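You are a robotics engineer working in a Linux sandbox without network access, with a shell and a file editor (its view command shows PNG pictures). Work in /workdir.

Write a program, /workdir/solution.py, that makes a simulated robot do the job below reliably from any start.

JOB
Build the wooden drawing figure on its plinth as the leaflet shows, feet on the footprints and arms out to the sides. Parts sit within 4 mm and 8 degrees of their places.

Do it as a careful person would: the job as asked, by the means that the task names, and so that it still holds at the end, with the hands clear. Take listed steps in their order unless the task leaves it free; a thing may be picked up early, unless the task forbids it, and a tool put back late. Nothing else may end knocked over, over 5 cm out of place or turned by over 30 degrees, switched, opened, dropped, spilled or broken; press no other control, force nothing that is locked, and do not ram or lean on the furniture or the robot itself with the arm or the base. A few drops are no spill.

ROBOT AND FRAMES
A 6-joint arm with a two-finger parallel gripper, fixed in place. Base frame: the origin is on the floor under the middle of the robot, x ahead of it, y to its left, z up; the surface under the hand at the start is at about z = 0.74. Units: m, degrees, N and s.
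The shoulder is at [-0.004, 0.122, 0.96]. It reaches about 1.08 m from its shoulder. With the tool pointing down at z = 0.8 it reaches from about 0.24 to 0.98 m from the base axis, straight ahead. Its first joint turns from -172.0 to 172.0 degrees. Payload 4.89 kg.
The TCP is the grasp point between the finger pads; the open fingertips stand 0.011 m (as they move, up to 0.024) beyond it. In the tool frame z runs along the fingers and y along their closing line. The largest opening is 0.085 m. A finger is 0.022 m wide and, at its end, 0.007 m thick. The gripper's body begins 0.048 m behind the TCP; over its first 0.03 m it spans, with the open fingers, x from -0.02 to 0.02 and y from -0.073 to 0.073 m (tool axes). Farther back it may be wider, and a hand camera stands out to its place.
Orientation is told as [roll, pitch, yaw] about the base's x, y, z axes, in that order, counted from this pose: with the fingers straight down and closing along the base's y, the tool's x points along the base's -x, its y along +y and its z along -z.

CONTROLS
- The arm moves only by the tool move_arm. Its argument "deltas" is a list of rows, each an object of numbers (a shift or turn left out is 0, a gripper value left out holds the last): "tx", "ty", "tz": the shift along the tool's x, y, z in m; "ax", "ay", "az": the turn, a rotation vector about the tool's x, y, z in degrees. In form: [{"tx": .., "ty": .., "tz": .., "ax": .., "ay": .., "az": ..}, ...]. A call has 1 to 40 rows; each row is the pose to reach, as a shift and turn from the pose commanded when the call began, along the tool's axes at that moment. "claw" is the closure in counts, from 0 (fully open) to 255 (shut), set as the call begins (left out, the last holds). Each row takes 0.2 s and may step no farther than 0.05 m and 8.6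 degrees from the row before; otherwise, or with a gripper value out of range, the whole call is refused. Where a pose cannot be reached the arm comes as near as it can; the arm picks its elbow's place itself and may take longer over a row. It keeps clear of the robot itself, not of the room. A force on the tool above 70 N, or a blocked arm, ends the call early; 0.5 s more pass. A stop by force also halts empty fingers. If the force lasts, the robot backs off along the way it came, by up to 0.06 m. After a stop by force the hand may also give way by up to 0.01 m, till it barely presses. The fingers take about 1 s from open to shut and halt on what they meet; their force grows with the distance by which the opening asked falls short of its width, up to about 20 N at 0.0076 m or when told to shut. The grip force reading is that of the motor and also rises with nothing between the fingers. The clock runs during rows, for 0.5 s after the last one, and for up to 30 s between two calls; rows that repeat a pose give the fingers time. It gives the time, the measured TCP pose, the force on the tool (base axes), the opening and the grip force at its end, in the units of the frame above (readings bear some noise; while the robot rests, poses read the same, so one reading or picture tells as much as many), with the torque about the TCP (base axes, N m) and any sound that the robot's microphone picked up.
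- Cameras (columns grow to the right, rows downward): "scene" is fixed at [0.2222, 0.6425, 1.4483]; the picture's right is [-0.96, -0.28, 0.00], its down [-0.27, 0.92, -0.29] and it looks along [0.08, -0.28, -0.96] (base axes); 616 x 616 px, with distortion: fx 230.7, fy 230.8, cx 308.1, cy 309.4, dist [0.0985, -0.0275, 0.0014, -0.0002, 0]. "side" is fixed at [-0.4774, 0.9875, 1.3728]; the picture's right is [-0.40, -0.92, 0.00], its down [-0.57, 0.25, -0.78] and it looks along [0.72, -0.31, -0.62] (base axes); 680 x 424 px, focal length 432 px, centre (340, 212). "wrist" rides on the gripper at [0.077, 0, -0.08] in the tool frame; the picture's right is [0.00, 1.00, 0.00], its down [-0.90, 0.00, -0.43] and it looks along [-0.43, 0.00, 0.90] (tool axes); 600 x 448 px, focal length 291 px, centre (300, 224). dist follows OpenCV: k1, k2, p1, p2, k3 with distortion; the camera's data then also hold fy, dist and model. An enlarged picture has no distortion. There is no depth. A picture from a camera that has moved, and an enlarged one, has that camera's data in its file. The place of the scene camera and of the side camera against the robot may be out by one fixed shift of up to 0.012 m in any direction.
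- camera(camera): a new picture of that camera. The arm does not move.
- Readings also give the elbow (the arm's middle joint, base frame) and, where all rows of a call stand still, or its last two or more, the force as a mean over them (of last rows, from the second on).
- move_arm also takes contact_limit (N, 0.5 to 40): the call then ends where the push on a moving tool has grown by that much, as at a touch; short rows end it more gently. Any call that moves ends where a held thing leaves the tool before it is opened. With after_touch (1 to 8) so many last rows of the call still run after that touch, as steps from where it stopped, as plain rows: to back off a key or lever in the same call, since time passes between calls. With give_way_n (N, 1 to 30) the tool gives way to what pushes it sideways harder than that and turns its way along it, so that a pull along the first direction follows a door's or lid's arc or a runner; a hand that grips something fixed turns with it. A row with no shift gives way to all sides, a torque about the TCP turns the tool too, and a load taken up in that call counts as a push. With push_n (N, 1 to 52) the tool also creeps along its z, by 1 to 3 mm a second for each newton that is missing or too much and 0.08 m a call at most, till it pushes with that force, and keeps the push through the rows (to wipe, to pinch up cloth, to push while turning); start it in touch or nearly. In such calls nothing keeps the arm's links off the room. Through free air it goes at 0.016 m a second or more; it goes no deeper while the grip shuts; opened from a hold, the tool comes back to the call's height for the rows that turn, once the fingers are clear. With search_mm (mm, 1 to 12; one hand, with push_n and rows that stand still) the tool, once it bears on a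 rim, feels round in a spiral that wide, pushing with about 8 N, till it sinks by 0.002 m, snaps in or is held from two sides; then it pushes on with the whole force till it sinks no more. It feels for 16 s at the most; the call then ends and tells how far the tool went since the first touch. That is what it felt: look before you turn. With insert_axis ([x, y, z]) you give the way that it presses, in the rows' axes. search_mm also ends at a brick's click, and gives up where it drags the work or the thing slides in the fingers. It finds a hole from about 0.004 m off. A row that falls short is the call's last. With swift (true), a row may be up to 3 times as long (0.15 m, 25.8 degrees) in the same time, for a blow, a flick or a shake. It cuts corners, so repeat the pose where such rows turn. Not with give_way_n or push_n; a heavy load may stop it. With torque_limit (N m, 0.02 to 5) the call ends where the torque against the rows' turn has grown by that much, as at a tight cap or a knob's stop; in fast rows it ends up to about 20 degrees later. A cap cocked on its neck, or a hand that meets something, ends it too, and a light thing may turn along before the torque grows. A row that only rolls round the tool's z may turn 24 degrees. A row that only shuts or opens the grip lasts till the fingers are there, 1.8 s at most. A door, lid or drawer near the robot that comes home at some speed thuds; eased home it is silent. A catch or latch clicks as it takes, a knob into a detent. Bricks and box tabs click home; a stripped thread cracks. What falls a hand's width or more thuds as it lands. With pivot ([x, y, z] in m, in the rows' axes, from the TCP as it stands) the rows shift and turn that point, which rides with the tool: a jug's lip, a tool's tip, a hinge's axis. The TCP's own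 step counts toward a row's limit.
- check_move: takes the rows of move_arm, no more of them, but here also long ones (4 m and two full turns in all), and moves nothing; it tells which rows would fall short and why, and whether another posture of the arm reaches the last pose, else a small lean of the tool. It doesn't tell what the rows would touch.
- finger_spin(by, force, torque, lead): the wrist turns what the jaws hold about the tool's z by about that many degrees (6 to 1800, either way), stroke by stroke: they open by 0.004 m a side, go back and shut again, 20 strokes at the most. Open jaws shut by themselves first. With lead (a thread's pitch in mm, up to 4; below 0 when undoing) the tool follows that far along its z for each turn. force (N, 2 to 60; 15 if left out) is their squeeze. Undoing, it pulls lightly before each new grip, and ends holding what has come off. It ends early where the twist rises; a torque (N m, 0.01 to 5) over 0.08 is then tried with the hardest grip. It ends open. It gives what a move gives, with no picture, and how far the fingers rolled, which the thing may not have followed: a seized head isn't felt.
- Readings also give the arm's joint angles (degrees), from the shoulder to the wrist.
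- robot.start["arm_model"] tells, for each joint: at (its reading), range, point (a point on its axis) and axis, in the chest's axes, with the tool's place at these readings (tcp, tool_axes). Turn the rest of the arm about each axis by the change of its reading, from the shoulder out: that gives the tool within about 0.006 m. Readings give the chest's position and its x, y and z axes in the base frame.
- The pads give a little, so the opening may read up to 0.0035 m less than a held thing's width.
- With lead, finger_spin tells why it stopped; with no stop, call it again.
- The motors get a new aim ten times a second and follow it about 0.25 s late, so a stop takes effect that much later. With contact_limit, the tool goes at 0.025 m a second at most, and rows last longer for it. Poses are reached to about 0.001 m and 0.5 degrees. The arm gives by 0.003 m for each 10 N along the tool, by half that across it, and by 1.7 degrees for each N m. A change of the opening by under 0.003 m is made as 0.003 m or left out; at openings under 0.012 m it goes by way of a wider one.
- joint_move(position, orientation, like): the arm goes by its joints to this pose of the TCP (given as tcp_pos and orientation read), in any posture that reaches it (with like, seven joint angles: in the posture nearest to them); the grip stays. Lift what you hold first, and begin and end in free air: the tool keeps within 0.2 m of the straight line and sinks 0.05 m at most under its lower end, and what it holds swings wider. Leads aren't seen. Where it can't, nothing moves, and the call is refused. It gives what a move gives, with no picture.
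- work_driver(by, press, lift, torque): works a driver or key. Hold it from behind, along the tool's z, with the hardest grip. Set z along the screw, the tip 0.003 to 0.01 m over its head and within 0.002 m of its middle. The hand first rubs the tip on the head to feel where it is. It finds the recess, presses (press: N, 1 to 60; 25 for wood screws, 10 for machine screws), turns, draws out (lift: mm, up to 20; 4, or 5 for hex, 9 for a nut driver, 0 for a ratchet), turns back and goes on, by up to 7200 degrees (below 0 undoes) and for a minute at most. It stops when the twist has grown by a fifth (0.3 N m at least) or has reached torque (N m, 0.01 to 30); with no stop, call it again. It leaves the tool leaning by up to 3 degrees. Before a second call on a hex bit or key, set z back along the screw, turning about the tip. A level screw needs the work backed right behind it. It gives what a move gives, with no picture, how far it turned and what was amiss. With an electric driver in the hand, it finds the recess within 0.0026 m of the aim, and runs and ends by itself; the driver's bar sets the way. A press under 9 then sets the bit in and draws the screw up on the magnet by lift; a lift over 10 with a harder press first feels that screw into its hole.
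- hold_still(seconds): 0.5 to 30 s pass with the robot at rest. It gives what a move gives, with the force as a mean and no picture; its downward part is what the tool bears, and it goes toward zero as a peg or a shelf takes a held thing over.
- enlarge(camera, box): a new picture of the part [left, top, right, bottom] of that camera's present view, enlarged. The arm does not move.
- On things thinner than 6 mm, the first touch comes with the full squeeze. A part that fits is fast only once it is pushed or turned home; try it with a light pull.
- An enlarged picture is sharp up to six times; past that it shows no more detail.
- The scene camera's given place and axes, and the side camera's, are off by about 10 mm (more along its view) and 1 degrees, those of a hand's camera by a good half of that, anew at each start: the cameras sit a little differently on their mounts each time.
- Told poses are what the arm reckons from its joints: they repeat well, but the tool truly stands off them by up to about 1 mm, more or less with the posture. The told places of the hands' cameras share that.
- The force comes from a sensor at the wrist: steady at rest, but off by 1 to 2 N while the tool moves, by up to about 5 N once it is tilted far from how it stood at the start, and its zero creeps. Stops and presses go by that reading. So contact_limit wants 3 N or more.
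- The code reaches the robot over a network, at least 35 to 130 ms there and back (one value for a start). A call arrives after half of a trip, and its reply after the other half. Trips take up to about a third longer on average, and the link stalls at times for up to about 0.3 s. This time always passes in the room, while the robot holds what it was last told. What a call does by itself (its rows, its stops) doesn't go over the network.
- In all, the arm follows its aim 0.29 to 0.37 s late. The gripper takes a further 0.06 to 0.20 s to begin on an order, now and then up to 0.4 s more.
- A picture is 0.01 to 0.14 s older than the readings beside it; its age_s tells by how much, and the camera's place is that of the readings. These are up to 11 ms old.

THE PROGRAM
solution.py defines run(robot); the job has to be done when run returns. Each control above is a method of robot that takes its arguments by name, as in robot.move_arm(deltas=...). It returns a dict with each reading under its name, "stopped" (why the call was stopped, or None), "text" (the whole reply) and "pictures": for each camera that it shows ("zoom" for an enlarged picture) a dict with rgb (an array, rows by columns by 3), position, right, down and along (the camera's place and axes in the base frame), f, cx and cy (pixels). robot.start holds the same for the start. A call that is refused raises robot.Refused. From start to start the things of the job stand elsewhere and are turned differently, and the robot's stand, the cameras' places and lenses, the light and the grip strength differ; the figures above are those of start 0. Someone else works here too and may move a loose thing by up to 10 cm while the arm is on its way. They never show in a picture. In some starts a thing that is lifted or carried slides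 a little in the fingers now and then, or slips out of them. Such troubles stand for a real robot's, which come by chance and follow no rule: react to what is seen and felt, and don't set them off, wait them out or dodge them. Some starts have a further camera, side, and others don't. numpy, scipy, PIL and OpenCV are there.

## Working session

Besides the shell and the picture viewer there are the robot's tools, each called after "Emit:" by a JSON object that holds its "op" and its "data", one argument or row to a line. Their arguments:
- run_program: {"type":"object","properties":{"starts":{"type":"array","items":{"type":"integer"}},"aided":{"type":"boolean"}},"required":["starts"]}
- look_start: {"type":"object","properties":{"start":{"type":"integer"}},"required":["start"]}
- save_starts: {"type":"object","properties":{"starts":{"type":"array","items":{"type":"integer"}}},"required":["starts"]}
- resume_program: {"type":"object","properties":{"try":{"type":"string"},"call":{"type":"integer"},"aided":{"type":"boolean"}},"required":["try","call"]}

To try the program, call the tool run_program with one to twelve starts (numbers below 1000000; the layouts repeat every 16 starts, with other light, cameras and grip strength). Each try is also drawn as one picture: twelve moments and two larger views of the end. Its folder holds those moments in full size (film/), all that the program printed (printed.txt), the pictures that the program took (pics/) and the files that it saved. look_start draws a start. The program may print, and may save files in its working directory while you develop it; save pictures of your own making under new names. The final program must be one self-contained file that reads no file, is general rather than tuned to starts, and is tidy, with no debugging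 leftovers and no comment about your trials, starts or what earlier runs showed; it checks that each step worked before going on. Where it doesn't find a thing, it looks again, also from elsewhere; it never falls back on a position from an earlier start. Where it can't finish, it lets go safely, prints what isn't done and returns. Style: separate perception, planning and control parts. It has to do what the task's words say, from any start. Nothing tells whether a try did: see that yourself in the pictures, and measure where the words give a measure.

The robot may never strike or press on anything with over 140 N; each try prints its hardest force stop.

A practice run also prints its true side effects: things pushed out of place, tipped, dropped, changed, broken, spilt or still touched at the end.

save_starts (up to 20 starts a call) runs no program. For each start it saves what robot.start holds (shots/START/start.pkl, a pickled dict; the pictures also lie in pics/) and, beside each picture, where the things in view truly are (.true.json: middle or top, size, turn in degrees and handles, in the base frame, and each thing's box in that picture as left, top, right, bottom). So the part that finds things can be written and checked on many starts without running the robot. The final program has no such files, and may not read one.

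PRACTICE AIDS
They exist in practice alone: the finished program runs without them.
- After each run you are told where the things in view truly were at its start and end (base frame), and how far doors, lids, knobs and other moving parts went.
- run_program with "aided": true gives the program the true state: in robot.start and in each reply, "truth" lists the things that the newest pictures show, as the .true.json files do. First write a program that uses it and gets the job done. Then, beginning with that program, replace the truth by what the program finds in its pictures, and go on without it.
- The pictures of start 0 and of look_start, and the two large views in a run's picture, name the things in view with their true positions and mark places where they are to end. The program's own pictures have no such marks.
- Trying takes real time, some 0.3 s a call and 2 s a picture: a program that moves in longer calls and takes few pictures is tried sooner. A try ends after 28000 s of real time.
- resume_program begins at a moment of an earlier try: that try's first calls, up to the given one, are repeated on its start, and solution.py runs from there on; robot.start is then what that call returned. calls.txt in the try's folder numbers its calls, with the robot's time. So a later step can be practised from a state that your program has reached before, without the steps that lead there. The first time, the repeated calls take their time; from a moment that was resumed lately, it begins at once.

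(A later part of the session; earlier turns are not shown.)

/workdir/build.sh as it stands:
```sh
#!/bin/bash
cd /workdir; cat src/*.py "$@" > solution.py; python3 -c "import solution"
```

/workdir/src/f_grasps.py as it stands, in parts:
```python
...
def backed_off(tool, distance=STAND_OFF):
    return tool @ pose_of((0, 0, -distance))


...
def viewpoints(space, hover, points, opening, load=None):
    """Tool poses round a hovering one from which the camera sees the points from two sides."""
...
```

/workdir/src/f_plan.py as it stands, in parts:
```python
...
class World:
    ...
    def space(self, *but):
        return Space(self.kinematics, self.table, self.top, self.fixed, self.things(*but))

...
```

```bash
cd /workdir && cat src/h_scout.py src/i_builder.py
```

```text
# ======================================================================================
# Control, part 2: going to look, and keeping what is known of the table up to date
# ======================================================================================

class Scout:
    HIGH = 0.41  # above the table; clear of the leaflet and of the finished figure

    def __init__(self, arm, world):
        self.arm, self.world = arm, world

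    def travel(self, goal, opening=None):
        """Goes to a tool pose round all that is known, and sets empty fingers to the opening on the way."""
        arm = self.arm
        way = self.world.space().route(arm.aim, goal, max(opening or 0, arm.opening), arm.load)
        arm.follow(way, **({} if opening is None else {"claw": arm.claw_for(opening)}))

    def tour(self, poses, opening=None):
        """Visits those of the poses that can be reached safely; yields the number of each on arrival."""
        for number, pose in enumerate(poses):
            if self.world.space().clearance(pose, max(opening or 0, self.arm.opening), self.arm.load) > Space.TIGHT:
                try:
                    self.travel(pose, opening)
                except NoWay:
                    continue
                yield number

    def views_from(self, poses, points, opening=None, margin=1.15):
        views = [self.arm.look(points, margin) for _ in self.tour(poses, opening)]
        if not views:
            raise Trouble("there is no place to look from")
        return views

    def views_round(self, hover, wanted, points, opening=None, margin=1.15):
        """Close views of the points from beside a hovering pose, chosen so that the hand doesn't hide the wanted ones."""
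        poses = viewpoints(self.world.space(), hover, wanted, opening or self.arm.opening, self.arm.load)
        return self.views_from(poses, points, opening, margin)

    def rise(self, radius=None):
        """Takes the hand up above everything, if asked also to a radius from the robot, and opens it there."""
        aim, kinematics = self.arm.aim, self.world.kinematics
        out = (aim[:3, 3] - kinematics.base) * (1, 1, 0)
        place = kinematics.base * (1, 1, 0) + unit(out) * (radius or np.linalg.norm(out)) + Z * (self.world.table + self.HIGH)
        bearings = (yaw_of(aim @ pose_of(rotation=TOOL_DOWN)), outward_bearing(kinematics, place))
        poses = (kinematics.nearest_reached(pose_of(place, turn(Z * bearing) @ TOOL_DOWN)) for bearing in bearings)
        if next(self.tour([pose for pose in poses if pose is not None]), None) is None:
            raise Trouble("there is no clear way up")
        if not self.arm.load:
            self.arm.set_fingers(WIDEST)

    def withdraw(self):
        self.rise(0.45)

    def find_plinth(self):
        """Looks all round, from here and then from farther to each side, until the plinth shows."""
        kinematics, table = self.world.kinematics, self.world.table
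        here = self.arm.aim[:3, 3] - kinematics.base
        places = [kinematics.base + turn(Z * pan * DEG) @ here for pan in (0, 35, -35, 70, -70)]
        poses = [pose_of(place, turn(Z * (outward_bearing(kinematics, place) + turned * DEG)) @ TOOL_DOWN)
                 for place in places for turned in (0, 80, 155, -80)]
        for _ in self.tour(poses):
            for place in plinth_places(self.arm.look(), table):
                body = fit_plinth([self.arm.look(PLINTH.points * 1.3 + place)], place)
                if body.support > 0.58:
                    return Thing(PLINTH, body.pose)
        raise Trouble("the plinth is nowhere to be seen")

    def first_look(self):
        """Finds the plinth, calibrates the camera on it, and maps the table."""
        arm, world = self.arm, self.world
        self.rise()
        plinth = self.find_plinth()
        centre, rim_points = (*plinth.pose[:2, 3], world.table), apply(plinth.pose, PLINTH.points * 1.2)
        pairs = [(arm.look(), arm.look(rim_points))
                 for _ in self.tour(ring_round(world.kinematics, np.array(centre), 0.36, 8))]
        views, close = (list(some) for some in zip(*pairs))
        arm.white = table_white(views, plinth.pose)
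        for view in views + close:
            view.white = arm.white
        for last in (False, True):
            arm.mount, body = calibrate(close, plinth)
            plinth, world.table = Thing(PLINTH, body.pose), body.pose[2, 3]
            for view in views:
                view.mount = arm.mount
            world.leaflet = [leaflet for leaflet in [find_leaflet(stereo_points(views), world.table)] if leaflet]
            world.fixed = np.concatenate([np.zeros((0, 3))] + [apply(leaflet.pose, leaflet.shape.skin(8 * MM))
                                                               for leaflet in world.leaflet])
            if not last:
                close += self.views_from(calibration_poses(world.kinematics, plinth.middle), rim_points)
        if not body.seen:
            arm.mount = np.eye(4)
            raise Trouble("the camera could not be calibrated")
        world.steps[0].thing = plinth
        self.find_parts(views, plinth.pose[:3, 3])
        low, world.spots, world.top = survey_ground(views, world.table, world.things(), world.things() + world.leaflet)
        world.fixed = np.r_[world.fixed, low]

    def find_parts(self, views, centre):
        """Finds missing parts in wide views, and goes back to those views' places to tell them apart close up."""
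        world = self.world
        for _ in range(3):
            known = world.things() + world.leaflet
            shapes = list(dict.fromkeys(world.missing))
            guesses = list(Finder(views, world.table, known, shapes).run(centre, 0.6)) if shapes else []
            rough = [some[0] for some in guesses]
            chosen = [telling_views(views, thing, known + rough) for thing in rough]
            visits, close = [view for view in views[::-1] if any(view in some for some in chosen)], [[] for _ in rough]
            for number in self.tour([view.tool for view in visits]):
                for thing, wanted, taken in zip(rough, chosen, close):
                    if visits[number] in wanted:
                        taken.append(self.arm.look(thing.middle + 0.045 * np.r_[np.eye(3), -np.eye(3)]))
            found = share_out([identify(taken, some, known + [thing for thing in rough if thing is not some[0]])
                               for taken, some in zip(close, guesses) if len(taken) > 1], world.missing)
            world.loose += found
            if not found:
                return

    def search(self, centre):
        """Looks round a point, forgets loose parts that aren't where they were, and finds missing ones."""
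        world = self.world
        centre = np.array((*centre[:2], world.table))
        views = [self.arm.look() for _ in self.tour(ring_round(world.kinematics, centre, self.HIGH, 7), WIDEST)]
        world.loose = [thing for thing in world.loose if still_there(views, thing, world.things(thing))]
        self.find_parts(views, centre)

    def review(self, lost_at):
        """Checks the whole table anew, and searches farther afield while a part is missing."""
        world = self.world
        self.rise()
        self.check_plinth()
        self.check_figure()
        plinth = world.plinth[:3, 3]
        self.search(plinth)
        afield = [plinth + 0.4 * heading(yaw_of(world.plinth) + angle * DEG) for angle in (-90, -30, -150, 20, 160)]
        for centre in [lost_at] + sorted(afield, key=lambda point: np.linalg.norm(point - lost_at)):
            if world.missing:
                self.search(centre)

    def front_views(self, points):
        """Close views of a piece of the figure from in front."""
        middle, ahead = (points.min(0) + points.max(0)) / 2, yaw_of(self.world.plinth) + np.pi / 2
        poses = (looking_at(middle, 0.27, ahead + turned * DEG, 12 * DEG) for turned in (-50, 0, 50))
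        return self.views_from([pose for pose in map(self.world.kinematics.nearest_reached, poses) if pose is not None],
                               points)

    def check_plinth(self):
        """Makes sure of the plinth's place; if it has been moved, the figure has gone with it."""
        world, plinth = self.world, self.world.steps[0].thing
        outward = outward_bearing(world.kinematics, plinth.middle)
        views = self.views_from([looking_at(plinth.middle, 0.5, outward + turned * DEG, 12 * DEG) for turned in (-40, 40)],
                                apply(plinth.pose, PLINTH.points * 1.3))
        body = fit(views, plinth, [4 * MM, 4 * MM, 0.3 * MM, 0, 0, 0.03], others=world.things())
        if not body.seen:
            self.rise()
            found = self.find_plinth()
            body = fit_plinth(self.views_from(ring_round(world.kinematics, found.pose[:3, 3], self.HIGH, 3), found.points),
                              found.pose[:3, 3])
        if body.seen and gap(body.pose, plinth.pose)[0] > 2 * MM:
            motion = body.pose @ inverse(plinth.pose)
            for thing in world.figure:
                thing.pose = motion @ thing.pose

    def check_figure(self):
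        """Looks at the figure's topmost parts and at the places of lost ones, and counts as done what is there."""
        world = self.world
        for step in world.open_steps:
            if step.shape in world.missing and all(parent.thing for parent in step.parents):
                step.thing = Thing(step.shape, step.seat(world.plinth))
        while tops := [step for step in world.steps[1:] if step.thing and not world.borne_by(step)]:
            steps = [step for step in world.steps if any(step in world.linked(top) for top in tops)]
            views = self.front_views(np.concatenate([step.thing.points for step in steps]))
            seen = {step for step, body in fit_figure(views, steps, world.things()).items() if body.seen}
            for step in steps:
                if step.thing and seen.isdisjoint([step, *world.borne_by(step)]) and not self.find_turned(views, step):
                    world.take_out(step)
            if all(step.thing for step in steps):
                return

    def find_turned(self, views, step):
        """Tells whether a part sits on its peg turned some other way, and notes how."""
        world, moved = self.world, [step, *self.world.borne_by(step)]
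        others = world.things(*(other.thing for other in moved))
        most = 180 // step.shape.symmetry if step.shape.symmetry else 0
        turns = [step.thing.pose @ pose_of(rotation=turn(Z * angle * DEG)) for angle in range(-most, most + 1, 10)]
        body = max((fit(views, Thing(step.shape, pose), [1.5 * MM, 1.5 * MM, MM, 0.08, 0.08, 0.08], others=others)
                    for pose in turns), key=lambda body: body.support)
        if body.presence < 0.8 or np.linalg.norm(body.pose[:3, 3] - step.socket) > 0.006:
            return False
        motion = body.pose @ inverse(step.thing.pose)
        for other in moved:
            other.thing.pose = motion @ other.thing.pose
        return True

    def locate(self, views, thing, doubt=1.0):
        """Refines a loose part's pose; it has to be there in the newest view, too."""
        others = self.world.things(thing)
        body = fit_loose(views, thing, others, doubt)
        newest = fit_loose(views[-1:], Thing(thing.shape, body.pose), others, 0.1)
        if not (body.support > 0.58 and body.seen and newest.seen):
            self.world.loose.remove(thing)
            raise Trouble(f"the {thing.shape.name} is not where it was")
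        thing.pose = body.pose


# ======================================================================================
# Control, part 3: the job
# ======================================================================================

class Builder:
    HOVER = 0.035
    DESCENT = (25, 20, 16, 13, 11, 9, 7, 5, 3, 1.5, 0)  # mm over the seat
    MOST_TROUBLES = 14
    MOST_IMPASSES = 3
    MOST_MOVES = 50

    def __init__(self, robot):
        self.arm, self.world = Arm(robot), World(Kinematics(robot.start))
        self.scout, self.planner = Scout(self.arm, self.world), Planner(self.world)
        self.doubt_at = None  # where something went wrong, until the table has been checked
        self.reviewed = True  # whether the table has been checked since the last move
        self.regrasps = Counter()
        self.corrections = self.impasses = self.moves = 0

    def build(self):
        """Works until the figure stands or too much has gone wrong; tells whether it stands."""
        for _ in range(self.MOST_TROUBLES):
            try:
                while self.moves < self.MOST_MOVES and self.impasses < self.MOST_IMPASSES:
                    if not self.advance():
                        return True
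            except Trouble as trouble:
                print(f"Trouble: {trouble}.")
                self.doubt_at = self.arm.pose[:3, 3] if self.doubt_at is None else self.doubt_at
        return False

    def advance(self):
        """Does the next thing that is due; tells whether there was one."""
        world = self.world
        if self.arm.load:
            self.set_aside()
        elif not world.steps[0].thing:
            self.scout.first_look()
            self.doubt_at = world.plinth[:3, 3] if world.missing else None
        elif self.doubt_at is not None:
            self.scout.review(self.doubt_at)
            self.doubt_at, self.reviewed = None, True
        elif world.open_steps:
            self.work_on(world.open_steps[0])
        else:
            return self.correct()
        return True

    def work_on(self, step):
        move = self.planner.early_move(step) or self.planner.next_move(step)
        self.impasses = 0 if move else self.impasses + 1
        if move is None:
            raise Trouble(f"the {step.name} is missing or can't be taken")
        (self.carry_out if move.grasp.width else self.push)(move)

    def carry_out(self, move):
        self.moves += 1
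        try:
            move = self.take(move)
        except Trouble:
            self.planner.failed.append(move.thing.pose @ move.grasp.tool)
            raise
        self.reviewed = False
        (self.fit_on if move.step else self.set_down)(move)

    def push(self, move):
        """Pushes a part along the table with the shut fingers; it has to be looked for afterwards."""
        arm, start = self.arm, move.thing.pose @ move.grasp.tool
        self.moves += 1
        self.planner.failed.append(start)
        self.scout.travel(backed_off(start), 0)
        arm.set_fingers(0)
        self.world.loose.remove(move.thing)
        self.doubt_at = move.goal[:3, 3]
        if arm.slide(start, stride=0.01, contact_limit=5):
            arm.slide(move.goal @ move.grasp.tool, stride=0.003, contact_limit=5)
        arm.slide(backed_off(arm.aim), stride=0.01)

    def take(self, move):
        """Looks at a part closely, grasps it and lifts it; gives the move as it stands after that look."""
        arm, world, scout, thing = self.arm, self.world, self.scout, move.thing
        hover = backed_off(thing.pose @ move.grasp.tool)
        views = scout.views_round(hover, thing.points, thing.points, move.grasp.opening)
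        scout.locate(views, thing)
        move = self.planner.again(move, hover)
        scout.travel(backed_off(thing.pose @ move.grasp.tool), move.grasp.opening)
        if not self.reviewed and stray_wood(arm.look(), world.things() + world.leaflet, thing.middle):
            raise Trouble(f"something has come to lie beside the {thing.shape.name}")
        scout.locate(views + [arm.look(thing.points)], thing, 0.15)
        tool = thing.pose @ move.grasp.tool
        if not (arm.slide(tool, stride=0.01, contact_limit=6) and arm.grip(thing, move.grasp)):
            arm.set_fingers(move.grasp.opening)
            arm.slide(backed_off(tool))
            world.loose.remove(thing)
            raise Trouble(f"the fingers did not get the {thing.shape.name}")
        world.loose.remove(thing)
        arm.slide(shifted(tool, Z * LIFT), stride=0.006)
        return move

    def set_down(self, move):
        """Stands the held part on the table, feeling for the top."""
        arm = self.arm
        self.scout.travel(shifted(move.goal @ inverse(arm.load.pose), Z * LIFT))
        self.check_grasp()
        tool = move.goal @ inverse(arm.load.pose)
        spare = min(hand_bottom(tool, arm.grasp.width) - self.world.table - MM, 0.003)
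        if arm.slide(shifted(tool, Z * (0.008 - spare)), stride=0.006, contact_limit=4):
            arm.slide(shifted(tool, Z * -spare), stride=0.0007, contact_limit=3.5)
        self.world.loose.append(settled(arm.held, self.world.table))
        arm.release()
        arm.slide(backed_off(arm.aim), stride=0.008)

    def set_aside(self):
        """Puts the held part down in the open, to be taken afresh."""
        arm = self.arm
        grasp = replace(arm.grasp, tool=inverse(arm.load.pose))
        move = self.planner.staging(arm.held, grasp=grasp)
        if move is None:
            raise Trouble(f"there is no place to put the {arm.load.shape.name} down")
        self.set_down(move)

    def fit_on(self, move):
        """Lowers the held part onto its pegs, lets go, and checks that it sits there."""
        arm, world, step = self.arm, self.world, move.step
        spin = (inverse(step.seat(world.plinth)) @ move.goal)[:3, :3]

        def tool_at(height):
            return step.seat(world.plinth) @ pose_of(Z * height, spin) @ inverse(arm.load.pose)

        for _ in range(3):
            self.aim(step, tool_at(self.HOVER))
            self.scout.travel(tool_at(0.03))
            if not self.check_grasp() and self.regrasps[step] < 3:
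                print(f"The {step.name} has slid in the fingers.")
                self.regrasps[step] += 1
                return
            arm.send([tool_at(height * MM) for height in self.DESCENT], 2, contact_limit=9)
            if gap(arm.pose, tool_at(0))[0] < 0.003:
                break
            arm.slide(tool_at(self.HOVER), stride=0.005)
        else:
            raise Trouble(f"the {step.name} did not go onto its peg")
        step.thing = Thing(step.shape, step.seat(world.plinth))
        arm.release()
        arm.slide(backed_off(arm.aim), stride=0.01)
        views = self.scout.views_round(arm.aim, step.thing.points, self.focus(step))
        body = fit_figure(views, world.linked(step), world.things())[step]
        if not body.seen or np.linalg.norm(body.pose[:3, 3] - step.socket) > 0.0035:
            raise Trouble(f"the {step.name} may not sit on its peg")

    def focus(self, step):
        """The points that a close picture of a part in place should take in."""
        steps = self.world.linked(step) if step.shape in (UPPER_ARM, FOREARM) else [step]
        return np.concatenate([other.thing.points for other in steps])

    def check_grasp(self):
        """Measures the part in the fingers; tells whether it sits there as it was taken."""
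        arm = self.arm
        body, firm = fit_held(arm.look(arm.held.points, 1.3), arm.load)
        if body.support > 0.55:
            arm.load.pose = body.pose
        return firm

    def aim(self, step, hover):
        """Measures the pegs for the held part from beside its place."""
        world = self.world
        steps = [other for other in world.steps if any(other in world.linked(parent) for parent in step.parents)]
        bearers = np.concatenate([parent.thing.points for parent in step.parents])
        views = self.scout.views_round(hover, bearers[np.linalg.norm(bearers - step.socket, axis=1) < 0.025],
                                       bearers[bearers[:, 2] > step.socket[2] - 0.06], margin=1.4)
        bodies = fit_figure(views, steps, world.things())
        if any(bodies[parent].length > 0.02 and not bodies[parent].seen for parent in step.parents):
            raise Trouble(f"the peg for the {step.name} is not where it was")

    def correct(self):
        """Checks the finished figure, and takes off a part that is turned too far; tells whether work is left."""
        world = self.world
        self.scout.check_figure()
        if world.open_steps:
            raise Trouble(f"the {world.open_steps[0].name} is not in its place")
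        turned = [step for step in world.steps[1:] if step.yaw_error(world.plinth) > step.yaw_limit]
        if not turned or self.corrections > 2:
            return False
        self.corrections += 1
        print(f"The {turned[0].name} is turned and is set again.")
        for step in world.borne_by(turned[0])[::-1]:
            move = self.planner.staging(step.thing)
            if move is None:
                return False
            world.loose.append(step.thing)
            step.thing = None
            self.carry_out(move)
        world.loose.append(turned[0].thing)
        turned[0].thing = None
        return True

    def finish(self):
        """Leaves the hand empty and clear of everything, as far as that can be done safely."""
        for action in ([self.set_aside] if self.arm.load else []) + [self.scout.withdraw]:
            try:
                action()
            except Trouble as trouble:
                print(f"Trouble: {trouble}.")


def run(robot):
    builder = Builder(robot)
    done = builder.build()
    builder.finish()
    if done:
        print("The figure is built.")
    else:
        print("Not done:", ", ".join(step.name for step in builder.world.open_steps) or "the last check")
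```

```bash
cd /workdir && cat dev.py L.py e2.py drop.py; ./build.sh dev.py && echo built
```

```text
# ---------------- development hooks (not part of the final program) ----------------
import pickle, time as _time
np.set_printoptions(precision=2, suppress=True, linewidth=200)
LOG, NOTES, CTX = [], [], {}
def note(*a):
    NOTES.append(f"[{CTX['b'].arm.reading['time']:.0f}|{len(LOG)}] " + ' '.join(str(x) for x in a))
def ps(P): return f'{P[:3,3]*1000} rv {turn_vector(P[:3,:3])/DEG}'
def _wrap(owner, name, after=None, before=None):
    old = owner[name] if isinstance(owner, dict) else getattr(owner, name)
    def new(*a, **k):
        if before: before(*a, **k)
        r = old(*a, **k)
        if after: after(r, *a, **k)
        return r
    if isinstance(owner, dict): owner[name] = new
    else: setattr(owner, name, new)
G = globals()
def _look(v, arm, *a, **k):
    import sys
    f = sys._getframe(2); names = []
    while f and len(names) < 3:
        if not f.f_code.co_name.startswith('<') and f.f_code.co_name != 'new': names.append(f.f_code.co_name)
        f = f.f_back
    v.index = len(LOG); w = CTX['b'].world
    LOG.append(('/'.join(names), dict(jpg=cv2.imencode('.jpg', v.rgb, [1, 97, cv2.IMWRITE_JPEG_SAMPLING_FACTOR, cv2.IMWRITE_JPEG_SAMPLING_FACTOR_444])[1], f=v.focal, cx=v.centre[0]+.5, cy=v.centre[1]+.5), v.tool, v.mount, v.white, arm.opening,
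                arm.load and (arm.load.shape.name, arm.load.pose), [(t.shape.name, t.pose) for t in w.things()]))
_wrap(Arm, 'look', _look)
idx = lambda views: [v.index for v in views]
_wrap(G, 'calibrate', lambda r, *a: note('calib', ps(r[0]), 'plinth', ps(r[1].pose), round(r[1].support, 2)))
_wrap(G, 'identify', lambda r, v, g, o: note('ident', idx(v), g[0].middle[:2], ' '.join(f'{s.name}{"" if t.upright else "~"}:{m:.2f}' for s, (m, t) in sorted(r.items(), key=lambda x: -x[1][0])[:3])))
_wrap(G, 'share_out', lambda r, *a: note('found', [t.shape.name + ('' if t.upright else '~') for t in r]))
_wrap(G, 'still_there', lambda r, v, t, o: r or note('gone', t.shape.name, t.middle))
_wrap(G, 'stray_wood', lambda r, v, *a: r and note('stray', v.index))
def _held(r, view, load):
    pads = pose_of(Z*.015)
    note('  held' if r[1] else '  SLID', view.index, ps(inverse(pads) @ r[0].pose @ inverse(load.pose) @ pads), round(r[0].support, 2), round(r[0].length*1000))
_wrap(G, 'fit_held', _held)
def _fig(r, views, steps, others):
    P = CTX['b'].world.plinth
    for st, b in r.items():
        note('  fig', idx(views), st.name, 'state', b.state[:3]*1000, 'off', ps(inverse(st.drawn(P)) @ st.thing.pose), round(b.support, 2), round(b.length*1000))
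_wrap(G, 'fit_figure', _fig)
def _loc(self, views, thing, doubt=1.):
    b = fit_loose(views, thing, self.world.things(thing), doubt); n = fit_loose(views[-1:], Thing(thing.shape, b.pose), self.world.things(thing), .1)
    note('  locate', idx(views), thing.shape.name, b.state[:3]*1000, b.state[3:]/DEG, round(b.support, 2), round(n.support, 2))
_wrap(Scout, 'locate', before=_loc)
_wrap(Builder, 'carry_out', before=lambda s, m: note('=====', m.step.name if m.step else 'stage ' + m.thing.shape.name, m.thing.middle, 'cost %.2f' % m.cost, 'lean %d -> %d' % tuple(angle_between((p @ m.grasp.tool)[:3, 2], -Z)/DEG for p in (m.thing.pose, m.goal)), 'w', m.grasp.width, 'to', m.goal[:3, 3]))
_wrap(Arm, 'grip', lambda r, a, t, g: note('  grip', r, a.opening, round(g.width, 4), 'F', a.force))
_wrap(Arm, 'release', before=lambda a: note('  release F', a.force))
_old_send = Arm.send
def _send(a, *x, **k):
    f0 = a.force
    try:
        r = _old_send(a, *x, **k)
        if k.get('contact_limit') == 9: note('  INSERT err', (a.pose - x[0][-1])[:3, 3]*1000, 'dF tool', a.pose[:3, :3].T @ (a.force - f0))
        if not r and not a.reading['stopped']: note('  SHORT', ps(x[0][-1]), ps(a.pose), a.reading['text'][:300])
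        return r
    finally:
        heard = [l for l in a.reading['text'].split('\n') if 'heard' in l]
        if a.reading['stopped'] or heard: note('  STOP', str(a.reading['stopped'])[:60], heard, round(a.opening, 4), a.pose[:3, 3]*1000, a.force)
Arm.send = _send
_wrap(Scout, 'review', before=lambda s, p: note('REVIEW', p))
_wrap(Scout, 'search', before=lambda s, p: note('search', p))
_print = print
def print(*a): note('PRINT', *a); _print(f"{CTX['b'].arm.reading['time']:.0f}s", *a)
_wrap(Builder, '__init__', lambda r, b, robot: CTX.update(b=b))
_run = run
def run(robot):
    try: _run(robot)
    finally:
        import resource; note('RSS', resource.getrusage(0).ru_maxrss // 1024, 'cpu', round(_time.process_time()))
        open('notes.txt', 'w').write('\n'.join(NOTES)); w = CTX['b'].world
        pickle.dump((LOG, {k: v for k, v in robot.start.items() if k in ('arm_model', 'chest position', 'chest axes')}, dict(fixed=w.fixed, spots=w.spots, top=w.top, table=w.table)), open('log.pkl', 'wb'))
import sys, types, pickle, time, glob
src = ''.join(open(f).read() for f in sorted(glob.glob('/workdir/src/*.py')))
exec(compile(src, 'sol', 'exec'), globals())
np.set_printoptions(precision=2, suppress=True, linewidth=170)
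SH = {s.name: s for s in (FOOT, SHIN, THIGH, PELVIS, CHEST, HEAD, UPPER_ARM, FOREARM, PLINTH)}
class Log:
    def __init__(s, r):
        s.L, s.start, s.misc = pickle.load(open(glob.glob(f'/workdir/runs/{r}/log.pkl')[0], 'rb'))
        s.kin = Kinematics(s.start)
    def view(s, i, mount=None):
        tag, pic, tool, m, white, opening, load, things = s.L[i]
        pic = dict(pic, rgb=cv2.imdecode(pic['jpg'], 1))
        sc = [Thing(hand_shape(round(opening, 3)), tool)] + ([Thing(SH[load[0]], tool @ load[1])] if load else [])
        v = View(pic, tool, m if mount is None else mount, sc); v.white = tuple(white); v.index = i
        return v
    def load(s, i): l = s.L[i][6]; return l and Thing(SH[l[0]], l[1])
    def things(s, i): return [Thing(SH[n], p) for n, p in s.L[i][7]]
    def tags(s): return [(i, l[0]) for i, l in enumerate(s.L)]
def overlay(v,things,others=(),gamma=1,label=''):
    im=(255*(v.rgb[:,:,::-1]/255.)**gamma).astype(np.uint8).copy()
    for t in things:
        sc=v.pixel_size(t.pose[:3,3])
        pts,nr,lk=outline(v,t,list(things)+list(others),max(4,.0007/sc))
        if not len(pts): continue
        off,w=find_edges(v,v.project(pts),nr,lk,max(3,.0008/sc))
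        met=np.max(w*(np.abs(off)*sc<max(.0003,sc)),1)
        for u,m in zip(v.project(pts),met):
            cv2.circle(im,tuple(np.round(u).astype(int).tolist()),1,(0,255,0) if m>.2 else (0,200,255) if m>.08 else (0,0,255),-1)
    if label: cv2.putText(im,str(label),(5,25),0,.7,(255,0,255),2)
    return im
def sheet(ims,cols,path='v/a.png',scale=1):
    ims=[cv2.resize(i,ims[0].shape[1::-1]) for i in ims]
    while len(ims)%cols: ims.append(ims[0]*0)
    im=np.vstack([np.hstack(ims[i:i+cols]) for i in range(0,len(ims),cols)])
    cv2.imwrite(path,cv2.resize(im,None,fx=scale,fy=scale,interpolation=cv2.INTER_AREA))
def ps(P): return f'{P[:3,3]*1000} rv {turn_vector(P[:3,:3])/DEG}'
def world_at(g,i):
    w=World(g.kin); w.table=g.misc['table']; w.fixed=g.misc['fixed']; w.spots=g.misc['spots']; w.margins=g.misc.get('margins')
    T=g.things(i); P=T[0].pose
    w.top=g.misc.get('top',apply(P,[(-.58,-.33,0),(.525,-.33,0),(.525,.3,0),(-.58,.3,0)])[:,:2])
    for st in w.steps:
        for t in T:
            if t.shape is st.shape and np.linalg.norm(t.pose[:3,3]-st.drawn(P)[:3,3])<.012 and not st.thing: st.thing=t; T.remove(t); break
    w.loose=T
    return w
def why(space,tool,grasp):
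    k=space.kinematics; out=[]
    for p in (tool, backed_off(tool), shifted(tool, Z*LIFT), backed_off(tool, STAND_OFF/2)):
        j=k.solve(p)
        out.append('far' if j is None else 'lim'+str(np.nonzero((j<=k.limits[:,0])|(j>=k.limits[:,1]))[0]) if not k.reaches(p) else '%.1f'%(1000*space.clearance(p,grasp.opening)))
    return out
# offline: random landing places -> can the planner bring the part to its seat?
from L import *
import random
def scenario(g,seed):
    rng=np.random.default_rng(seed)
    first=next(i for i,t in g.tags() if 'take' in t); w=world_at(g,first); P=w.plinth
    k=int(rng.integers(1,14)) if len(sys.argv)<4 else int(sys.argv[3])
    for st in w.steps[1:k+1]:
        t=min([t for t in w.loose if t.shape is st.shape],key=lambda t:rng.random()); w.loose.remove(t)
        if st is not w.steps[k]: st.thing=Thing(st.shape,st.drawn(P))
    st=w.steps[k]; sh=st.shape
    pts=np.concatenate([w.fixed]+[apply(o.pose,o.shape.skin(.002)) for o in w.things()]); pts=pts[pts[:,2]<w.table+.05]
    board=w.fixed[np.abs(w.fixed[:,2]-w.table-BOARD_HEIGHT)<1e-5]; tree=cKDTree(np.r_[pts,board-Z*.004,board-Z*.008])
    while True:
        rest=sh.rests[int(rng.integers(1,len(sh.rests))) if rng.random()<.85 else 0]; yaw=rng.random()*6.283
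        s=rng.random(); spot=np.r_[(s*t.middle+(1-s)*P[:3,3])[:2]+rng.normal(size=2)*.04,w.table]
        pose=stood(sh,turn(Z*yaw)@rest[:3,:3],spot); d=lambda p: tree.query(apply(p,sh.skin(.003)))[0].min()
        if d(pose)>.004 and np.linalg.norm(spot-P[:3,3])>.07 and cKDTree(board[:,:2]).query(spot[:2])[0]>.006: break
    way=unit(np.cross(Z,pose[:3,2])) if not sh.symmetry or sh is FOREARM else heading(rng.random()*6.283)
    if np.linalg.norm(way)<.5: way=X
    way=way*rng.choice([-1,1]); touch=False
    for n in range(int(rng.random()*(.25 if not sh.symmetry or sh is FOREARM else .06)/.001)):
        nxt=shifted(pose,way*.001)
        if d(nxt)<.0017: touch=True; break
        pose=nxt
    th=Thing(sh,pose); w.loose.append(th)
    return w,st,th,touch
def solve(w,st,th):
    pl=Planner(w); seq=[]; pl.quiet=1; twins=[t for t in w.loose if t.shape is st.shape and t is not th]
    K=w.kinematics; here=looking_at(w.plinth[:3,3],.55,outward_bearing(K,w.plinth[:3,3]),.1); here=K.nearest_reached(pose_of((*here[:2,3],w.table+.41),here[:3,:3]))
    for n in range(5):
        for pl.daring,plan in itertools.product((False,True),(pl.fitting,pl.staging,pl.clearing,pl.pushing)):
            m=plan(th,st)
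            if m: break
        if not m: return seq+['NONE']
        ln=[round(angle_between((p@m.grasp.tool)[:3,2],-Z)/DEG) for p in (m.thing.pose,m.goal)]
        fall=0 if m.step else (apply(m.goal,m.thing.shape.points)[:,2].min()-w.table)*1000
        seq.append(f"{'fit' if m.step else 'PUSH' if not m.grasp.width else 'clear' if m.thing is not th else 'up' if m.goal[2,2]>.85 else 'lie'}{'!' if m.grasp.cramped else ''}{'D' if pl.daring else ''}({m.grasp.width*1000:.0f},{ln[0]},{ln[1]}{',f%.0f'%fall if fall>.1 else ''})")
        tool=m.thing.pose@m.grasp.tool
        try:
            vp=viewpoints(w.space(),backed_off(tool),m.grasp.opening); ok=0
            for p in vp:
                try: w.space().route(here,p,m.grasp.opening); here=p; ok+=1
                except NoWay: pass
            if not ok: seq.append('NOLOOK')
            elif ok<2: seq.append('onelook')
            w.space().route(here,backed_off(tool),m.grasp.opening)
            end=shifted(m.goal@m.grasp.tool,Z*LIFT)
            if m.grasp.width: w.space(m.thing).route(shifted(tool,Z*LIFT),end,m.grasp.width,Thing(m.thing.shape,inverse(m.grasp.tool)))
            here=backed_off(m.goal@m.grasp.tool)
        except NoWay: seq.append('NOWAY')
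        if m.step: return seq
        m.thing.pose=settled(Thing(m.thing.shape,m.goal),w.table).pose
    return seq+['LOOP']
if __name__=='__main__':
    G=[Log(r) for r in sys.argv[1].split(',')]
    for seed in eval(sys.argv[2]):
        g=G[seed%len(G)]; w,st,th,touch=scenario(g,seed); loc=apply(inverse(w.plinth),th.middle); down=-th.pose[2,:3]; t0=time.time()
        r=np.linalg.norm((th.middle-w.kinematics.base)[:2]); seq=solve(w,st,th)
        print(seed,st.name,loc[:2],'r%.2f'%r,'down',down.round(1),'T' if touch else '',' '.join(seq),'%.0fs'%(time.time()-t0),flush=True)


# ---------------- rehearsal of dropped parts (not part of the final program) ----------------
DROPS = dict(n=0, seen=set())
_old_follow = Arm.follow
def _follow(a, way, rest=2, **k):
    b = CTX['b']
    if 'rng' not in DROPS:
        DROPS['rng'] = np.random.default_rng(int(a.lens['rgb'].sum()))
    rng = DROPS['rng']; step = b.world.open_steps[0] if b.world.open_steps else None
    if a.load and step and step.name not in DROPS['seen'] and len(way) > 8 and a.load.shape is step.shape:
        DROPS['seen'].add(step.name)
        if DROPS['n'] < 6 and rng.random() < {FOOT: .6, PELVIS: .8, UPPER_ARM: .8, HEAD: .4, FOREARM: .3}.get(step.shape, .1):
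            DROPS['n'] += 1
            cut = int(rng.integers(1, len(way) - 4)); _old_follow(a, way[:cut], 0)
            th = a.held; a.load = None; DROPS['shape'] = th.shape.name
            note('DROP', step.name, 'from', apply(inverse(b.world.plinth), th.middle)*1000)
            a.load = Thing(th.shape, inverse(a.pose) @ th.pose); keep = a.load
            rows = way[cut:cut + 16:2]
            a.load = None; a.send(rows, 2, claw=a.claw_for(a.grasp.opening))
            raise Trouble(f'the {th.shape.name} was dropped on purpose')
    return _old_follow(a, way, rest, **k)
Arm.follow = _follow
TRUTH = []
def _init(r, b, robot):
    old = robot.enlarge
    def enlarge(**k):
        out = old(**k); TRUTH.append((len(LOG), out.get('truth'))); return out
    robot.enlarge = enlarge
_wrap(Builder, '__init__', _init)
def _reviewed(r, s, p):
    back = inverse(s.world.plinth)
    note('AFTER', [(t.shape.name, (apply(back, t.middle)*1000).round().tolist(), (-t.pose[2, :3]).round(2).tolist()) for t in s.world.loose if t.shape.name == DROPS.get('shape') or not t.upright],
         'missing', [x.name for x in s.world.missing], 'next', s.world.open_steps[0].name if s.world.open_steps else None)
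_wrap(Scout, 'review', _reviewed)
_run2 = run
def run(robot):
    try: _run2(robot)
    finally: pickle.dump(TRUTH, open('truth.pkl', 'wb'))
built
```

```bash
cd /workdir && python3 - <<'E'
s=open('e2.py').read()
s=s.replace("vp=viewpoints(w.space(),backed_off(tool),m.grasp.opening)","vp=viewpoints(w.space(),backed_off(tool),m.thing.points,m.grasp.opening)")
open('e2.py','w').write(s)
E
(OMP_NUM_THREADS=1 nohup python3 e2.py 016_start33,016_start34,016_start44,016_start47 'range(0,60)' > o1.txt 2>&1 &) ; sleep 100; cat o1.txt
```

```text
0 right forearm [ 0.13 -0.04] r0.59 down [-0.4  0.9  0.1] T PUSH!(0,15,15) up!(15,30,63) fit(9,0,0) 24s
1 pelvis [-0.1  -0.11] r0.70 down [0.  1.  0.2]  up(54,20,59) fit(33,0,0) 3s
2 left upper arm [ 0.12 -0.12] r0.67 down [ 0.  -1.   0.2]  up(69,38,46,f7) fit(16,0,0) 4s
3 left upper arm [ 0.15 -0.05] r0.53 down [0.  1.  0.2] T lie(69,10,10) up(69,38,46,f7) fit(16,20,20) 9s
4 right upper arm [ 0.23 -0.09] r0.50 down [-0.1 -0.6  0.8]  lie(69,5,38) up(69,20,64,f9) fit(16,0,0) 11s
5 head [ 0.25 -0.26] r0.41 down [-0. -0. -1.]  fit(29,0,0) 2s
6 left thigh [0.03 0.09] r0.89 down [-0.9  0.5 -0.1] T lie(24,0,0) up(24,20,66) fit(24,0,0) 7s
7 left forearm [ 0.38 -0.18] r0.36 down [-0. -0. -1.]  fit(9,10,10) 1s
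8 right upper arm [ 0.17 -0.07] r0.54 down [ 0.  -1.   0.2]  lie(69,2,2) up(69,64,20,f2) fit(16,0,0) 8s
9 left thigh [0.06 0.09] r0.79 down [-0.9  0.5 -0.1] T lie(24,0,0) up(24,38,48) fit(24,0,0) 6s
10 left upper arm [-0.09 -0.13] r0.79 down [-0. -0. -1.]  fit(16,0,0) 1s
11 left foot [-0.02 -0.13] r0.55 down [-0. -1. -0.]  up(21,20,50) fit(42,0,0) 5s
12 chest [ 0.05 -0.13] r0.57 down [-0. -0. -1.]  fit(33,0,0) 1s
```

Emit:
{"op": "run_program", "data": {
  "starts": [113,115,116,140]
}}

```text
start 113: the program ran to its end; ended at 929 s after 518 calls; force stops 0; side effects: none; picture: runs/022_start113/film.png
truly, at the start (base frame, m): wooden foot middle [0.713, 0.417, 0.757], turned 109.0 degrees; wooden foot middle [0.737, 0.546, 0.757], turned 167.0 degrees; wooden shin middle [0.432, 0.407, 0.775], turned -39.0 degrees; wooden shin middle [0.475, 0.149, 0.775], turned -59.0 degrees; wooden thigh middle [0.713, 0.325, 0.779], turned -107.0 degrees; wooden thigh middle [0.489, 0.423, 0.779], turned 122.0 degrees; wooden pelvis middle [0.569, 0.583, 0.767], turned -26.0 degrees; wooden chest middle [0.379, 0.486, 0.779], turned 125.0 degrees; wooden head middle [0.731, 0.263, 0.76], turned -99.0 degrees; wooden upper arm middle [0.409, 0.66, 0.753], turned -171.0 degrees; wooden upper arm middle [0.498, 0.211, 0.753], turned -38.0 degrees; wooden forearm middle [0.588, 0.249, 0.787], turned -90.0 degrees; wooden forearm middle [0.647, 0.195, 0.787], turned -90.0 degrees; figure plinth middle [0.595, 0.46, 0.755], turned -90.0 degrees; peg board middle [0.618, 0.275, 0.751], turned -90.0 degrees
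truly, at the end (base frame, m): wooden foot middle [0.593, 0.445, 0.777], turned -89.0 degrees; wooden foot middle [0.592, 0.475, 0.777], turned -91.0 degrees; wooden shin middle [0.602, 0.475, 0.818], turned -130.0 degrees; wooden shin middle [0.603, 0.445, 0.818], turned -104.0 degrees; wooden thigh middle [0.603, 0.445, 0.882], turned -152.0 degrees; wooden thigh middle [0.602, 0.475, 0.882], turned -117.0 degrees; wooden pelvis middle [0.602, 0.459, 0.938], turned -87.0 degrees; wooden chest middle [0.603, 0.459, 0.993], turned 89.0 degrees; wooden head middle [0.603, 0.46, 1.042], turned -102.0 degrees; wooden upper arm middle [0.602, 0.398, 1.002], turned -91.0 degrees; wooden upper arm middle [0.603, 0.521, 1.002], turned 90.0 degrees; wooden forearm middle [0.602, 0.367, 1.036], turned -91.0 degrees; wooden forearm middle [0.603, 0.551, 1.036], turned -89.0 degrees; peg board middle [0.618, 0.275, 0.751], turned -90.0 degrees
619s Trouble: the upper arm is not where it was.
929s The figure is built.

start 115: the program ran to its end; ended at 697 s after 404 calls; force stops 0; side effects: figure upper arm is still touched; picture: runs/022_start115/film.png
truly, at the start (base frame, m): wooden foot middle [0.122, 0.868, 0.757], turned 88.0 degrees; wooden foot middle [-0.072, 0.751, 0.757], turned 177.0 degrees; wooden shin middle [0.18, 0.785, 0.775], turned 0.0 degrees; wooden shin middle [0.193, 0.832, 0.775], turned 141.0 degrees; wooden thigh middle [0.228, 0.402, 0.779], turned -126.0 degrees; wooden thigh middle [0.205, 0.438, 0.779], turned -64.0 degrees; wooden pelvis middle [0.018, 0.613, 0.767], turned -36.0 degrees; wooden chest middle [-0.08, 0.924, 0.779], turned 148.0 degrees; wooden head middle [0.391, 0.443, 0.76], turned 88.0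 degrees; wooden upper arm middle [0.211, 0.502, 0.753], turned -136.0 degrees; wooden upper arm middle [0.123, 0.532, 0.753], turned -56.0 degrees; wooden forearm middle [0.294, 0.568, 0.787], turned -53.0 degrees; wooden forearm middle [0.373, 0.561, 0.787], turned -53.0 degrees; peg board middle [0.302, 0.606, 0.751], turned -53.0 degrees; figure plinth middle [0.131, 0.71, 0.755], turned -45.0 degrees; leaflet middle [0.412, 0.859, 0.873], turned -47.0 degrees
truly, at the end (base frame, m): wooden foot middle [0.14, 0.699, 0.777], turned -45.0 degrees; wooden foot middle [0.119, 0.72, 0.777], turned -45.0 degrees; wooden shin middle [0.147, 0.706, 0.818], turned -75.0 degrees; wooden shin middle [0.126, 0.727, 0.818], turned 172.0 degrees; wooden thigh middle [0.147, 0.706, 0.882], turned 17.0 degrees; wooden thigh middle [0.125, 0.727, 0.882], turned -49.0 degrees; wooden pelvis middle [0.136, 0.717, 0.938], turned -43.0 degrees; wooden chest middle [0.136, 0.717, 0.993], turned -45.0 degrees; wooden head middle [0.136, 0.717, 1.042], turned 151.0 degrees; wooden upper arm middle [0.211, 0.502, 0.753], turned -136.0 degrees; wooden upper arm middle [0.082, 0.486, 1.138], turned 135.0 degrees; wooden forearm middle [0.294, 0.568, 0.787], turned -53.0 degrees; wooden forearm middle [0.373, 0.561, 0.787], turned -53.0 degrees
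350s Trouble: the thigh slipped out of the fingers.
689s The right upper arm has slid in the fingers.
689s Trouble: there is no place to put the upper arm down.
689s Trouble: there is no place to put the upper arm down.
689s Trouble: there is no place to put the upper arm down.
689s Trouble: there is no place to put the upper arm down.
689s Trouble: there is no place to put the upper arm down.
689s Trouble: there is no place to put the upper arm down.
689s Trouble: there is no place to put the upper arm down.
689s Trouble: there is no place to put the upper arm down.
689s Trouble: there is no place to put the upper arm down.
689s Trouble: there is no place to put the upper arm down.
689s Trouble: there is no place to put the upper arm down.
689s Trouble: there is no place to put the upper arm down.
689s Trouble: there is no place to put the upper arm down.
689s Trouble: there is no place to put the upper arm down.
697s Not done: right upper arm, left upper arm, right forearm, left forearm

start 116: the program ran to its end; ended at 718 s after 418 calls; force stops 0; side effects: none; picture: runs/022_start116/film.png
truly, at the start (base frame, m): wooden foot middle [0.14, 0.651, 0.757], turned 31.0 degrees; wooden foot middle [0.088, 0.613, 0.757], turned 173.0 degrees; wooden shin middle [0.219, 0.468, 0.775], turned -97.0 degrees; wooden shin middle [0.507, 0.37, 0.775], turned 55.0 degrees; wooden thigh middle [0.171, 0.54, 0.779], turned 177.0 degrees; wooden thigh middle [0.57, 0.411, 0.779], turned 115.0 degrees; wooden pelvis middle [-0.006, 0.727, 0.767], turned -125.0 degrees; wooden chest middle [0.156, 0.832, 0.779], turned -115.0 degrees; wooden head middle [0.422, 0.351, 0.76], turned -99.0 degrees; wooden upper arm middle [0.292, 0.798, 0.753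], turned 12.0 degrees; wooden upper arm middle [0.333, 0.452, 0.753], turned -133.0 degrees; wooden forearm middle [0.452, 0.492, 0.787], turned -41.0 degrees; wooden forearm middle [0.531, 0.503, 0.787], turned -41.0 degrees; peg board middle [0.452, 0.532, 0.751], turned -41.0 degrees; figure plinth middle [0.272, 0.64, 0.755], turned -45.0 degrees
truly, at the end (base frame, m): wooden foot middle [0.26, 0.649, 0.777], turned -45.0 degrees; wooden foot middle [0.281, 0.628, 0.777], turned -45.0 degrees; wooden shin middle [0.289, 0.635, 0.818], turned 124.0 degrees; wooden shin middle [0.267, 0.656, 0.818], turned -4.0 degrees; wooden thigh middle [0.267, 0.657, 0.882], turned -62.0 degrees; wooden thigh middle [0.289, 0.635, 0.882], turned -21.0 degrees; wooden pelvis middle [0.278, 0.646, 0.938], turned -43.0 degrees; wooden chest middle [0.278, 0.646, 0.993], turned 135.0 degrees; wooden head middle [0.278, 0.646, 1.042], turned -26.0 degrees; wooden upper arm middle [0.322, 0.603, 1.002], turned -43.0 degrees; wooden upper arm middle [0.234, 0.689, 1.002], turned 137.0 degrees; wooden forearm middle [0.344, 0.582, 1.036], turned -45.0 degrees; wooden forearm middle [0.212, 0.71, 1.036], turned 137.0 degrees; figure plinth middle [0.272, 0.64, 0.755], turned -45.0 degrees
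718s The figure is built.

start 140: the program ran to its end; ended at 1019 s after 557 calls; force stops 0; side effects: none; picture: runs/022_start140/film.png
truly, at the start (base frame, m): wooden foot middle [0.31, 0.936, 0.757], turned 74.0 degrees; wooden foot middle [0.235, 0.971, 0.757], turned 81.0 degrees; wooden shin middle [0.221, 0.68, 0.775], turned 99.0 degrees; wooden shin middle [0.306, 0.75, 0.787], turned 177.0 degrees; wooden thigh middle [0.442, 0.81, 0.779], turned 16.0 degrees; wooden thigh middle [0.525, 0.623, 0.779], turned 137.0 degrees; wooden pelvis middle [-0.002, 0.8, 0.767], turned 64.0 degrees; wooden chest middle [0.021, 0.983, 0.779], turned 112.0 degrees; wooden head middle [0.083, 0.767, 0.76], turned 130.0 degrees; wooden upper arm middle [0.087, 0.848, 0.753], turned 112.0 degrees; wooden upper arm middle [0.298, 0.554, 0.753], turned 35.0 degrees; wooden forearm middle [0.388, 0.644, 0.787], turned -38.0 degrees; wooden forearm middle [0.467, 0.658, 0.787], turned -38.0 degrees
truly, at the end (base frame, m): wooden foot middle [0.224, 0.825, 0.777], turned -45.0 degrees; wooden foot middle [0.246, 0.804, 0.777], turned -45.0 degrees; wooden shin middle [0.231, 0.833, 0.818], turned 37.0 degrees; wooden shin middle [0.253, 0.811, 0.818], turned 148.0 degrees; wooden thigh middle [0.254, 0.811, 0.882], turned 177.0 degrees; wooden thigh middle [0.232, 0.833, 0.882], turned -28.0 degrees; wooden pelvis middle [0.243, 0.822, 0.938], turned -46.0 degrees; wooden chest middle [0.243, 0.822, 0.993], turned 135.0 degrees; wooden head middle [0.243, 0.823, 1.042], turned -32.0 degrees; wooden upper arm middle [0.199, 0.866, 1.002], turned 135.0 degrees; wooden upper arm middle [0.287, 0.779, 1.002], turned -45.0 degrees; wooden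 forearm middle [0.308, 0.758, 1.037], turned -46.0 degrees; wooden forearm middle [0.178, 0.888, 1.037], turned -47.0 degrees
136s Trouble: the foot slipped out of the fingers.
293s The left foot has slid in the fingers.
638s The head has slid in the fingers.
701s Trouble: the head may not sit on its peg.
882s The right forearm has slid in the fingers.
1019s The figure is built.
```

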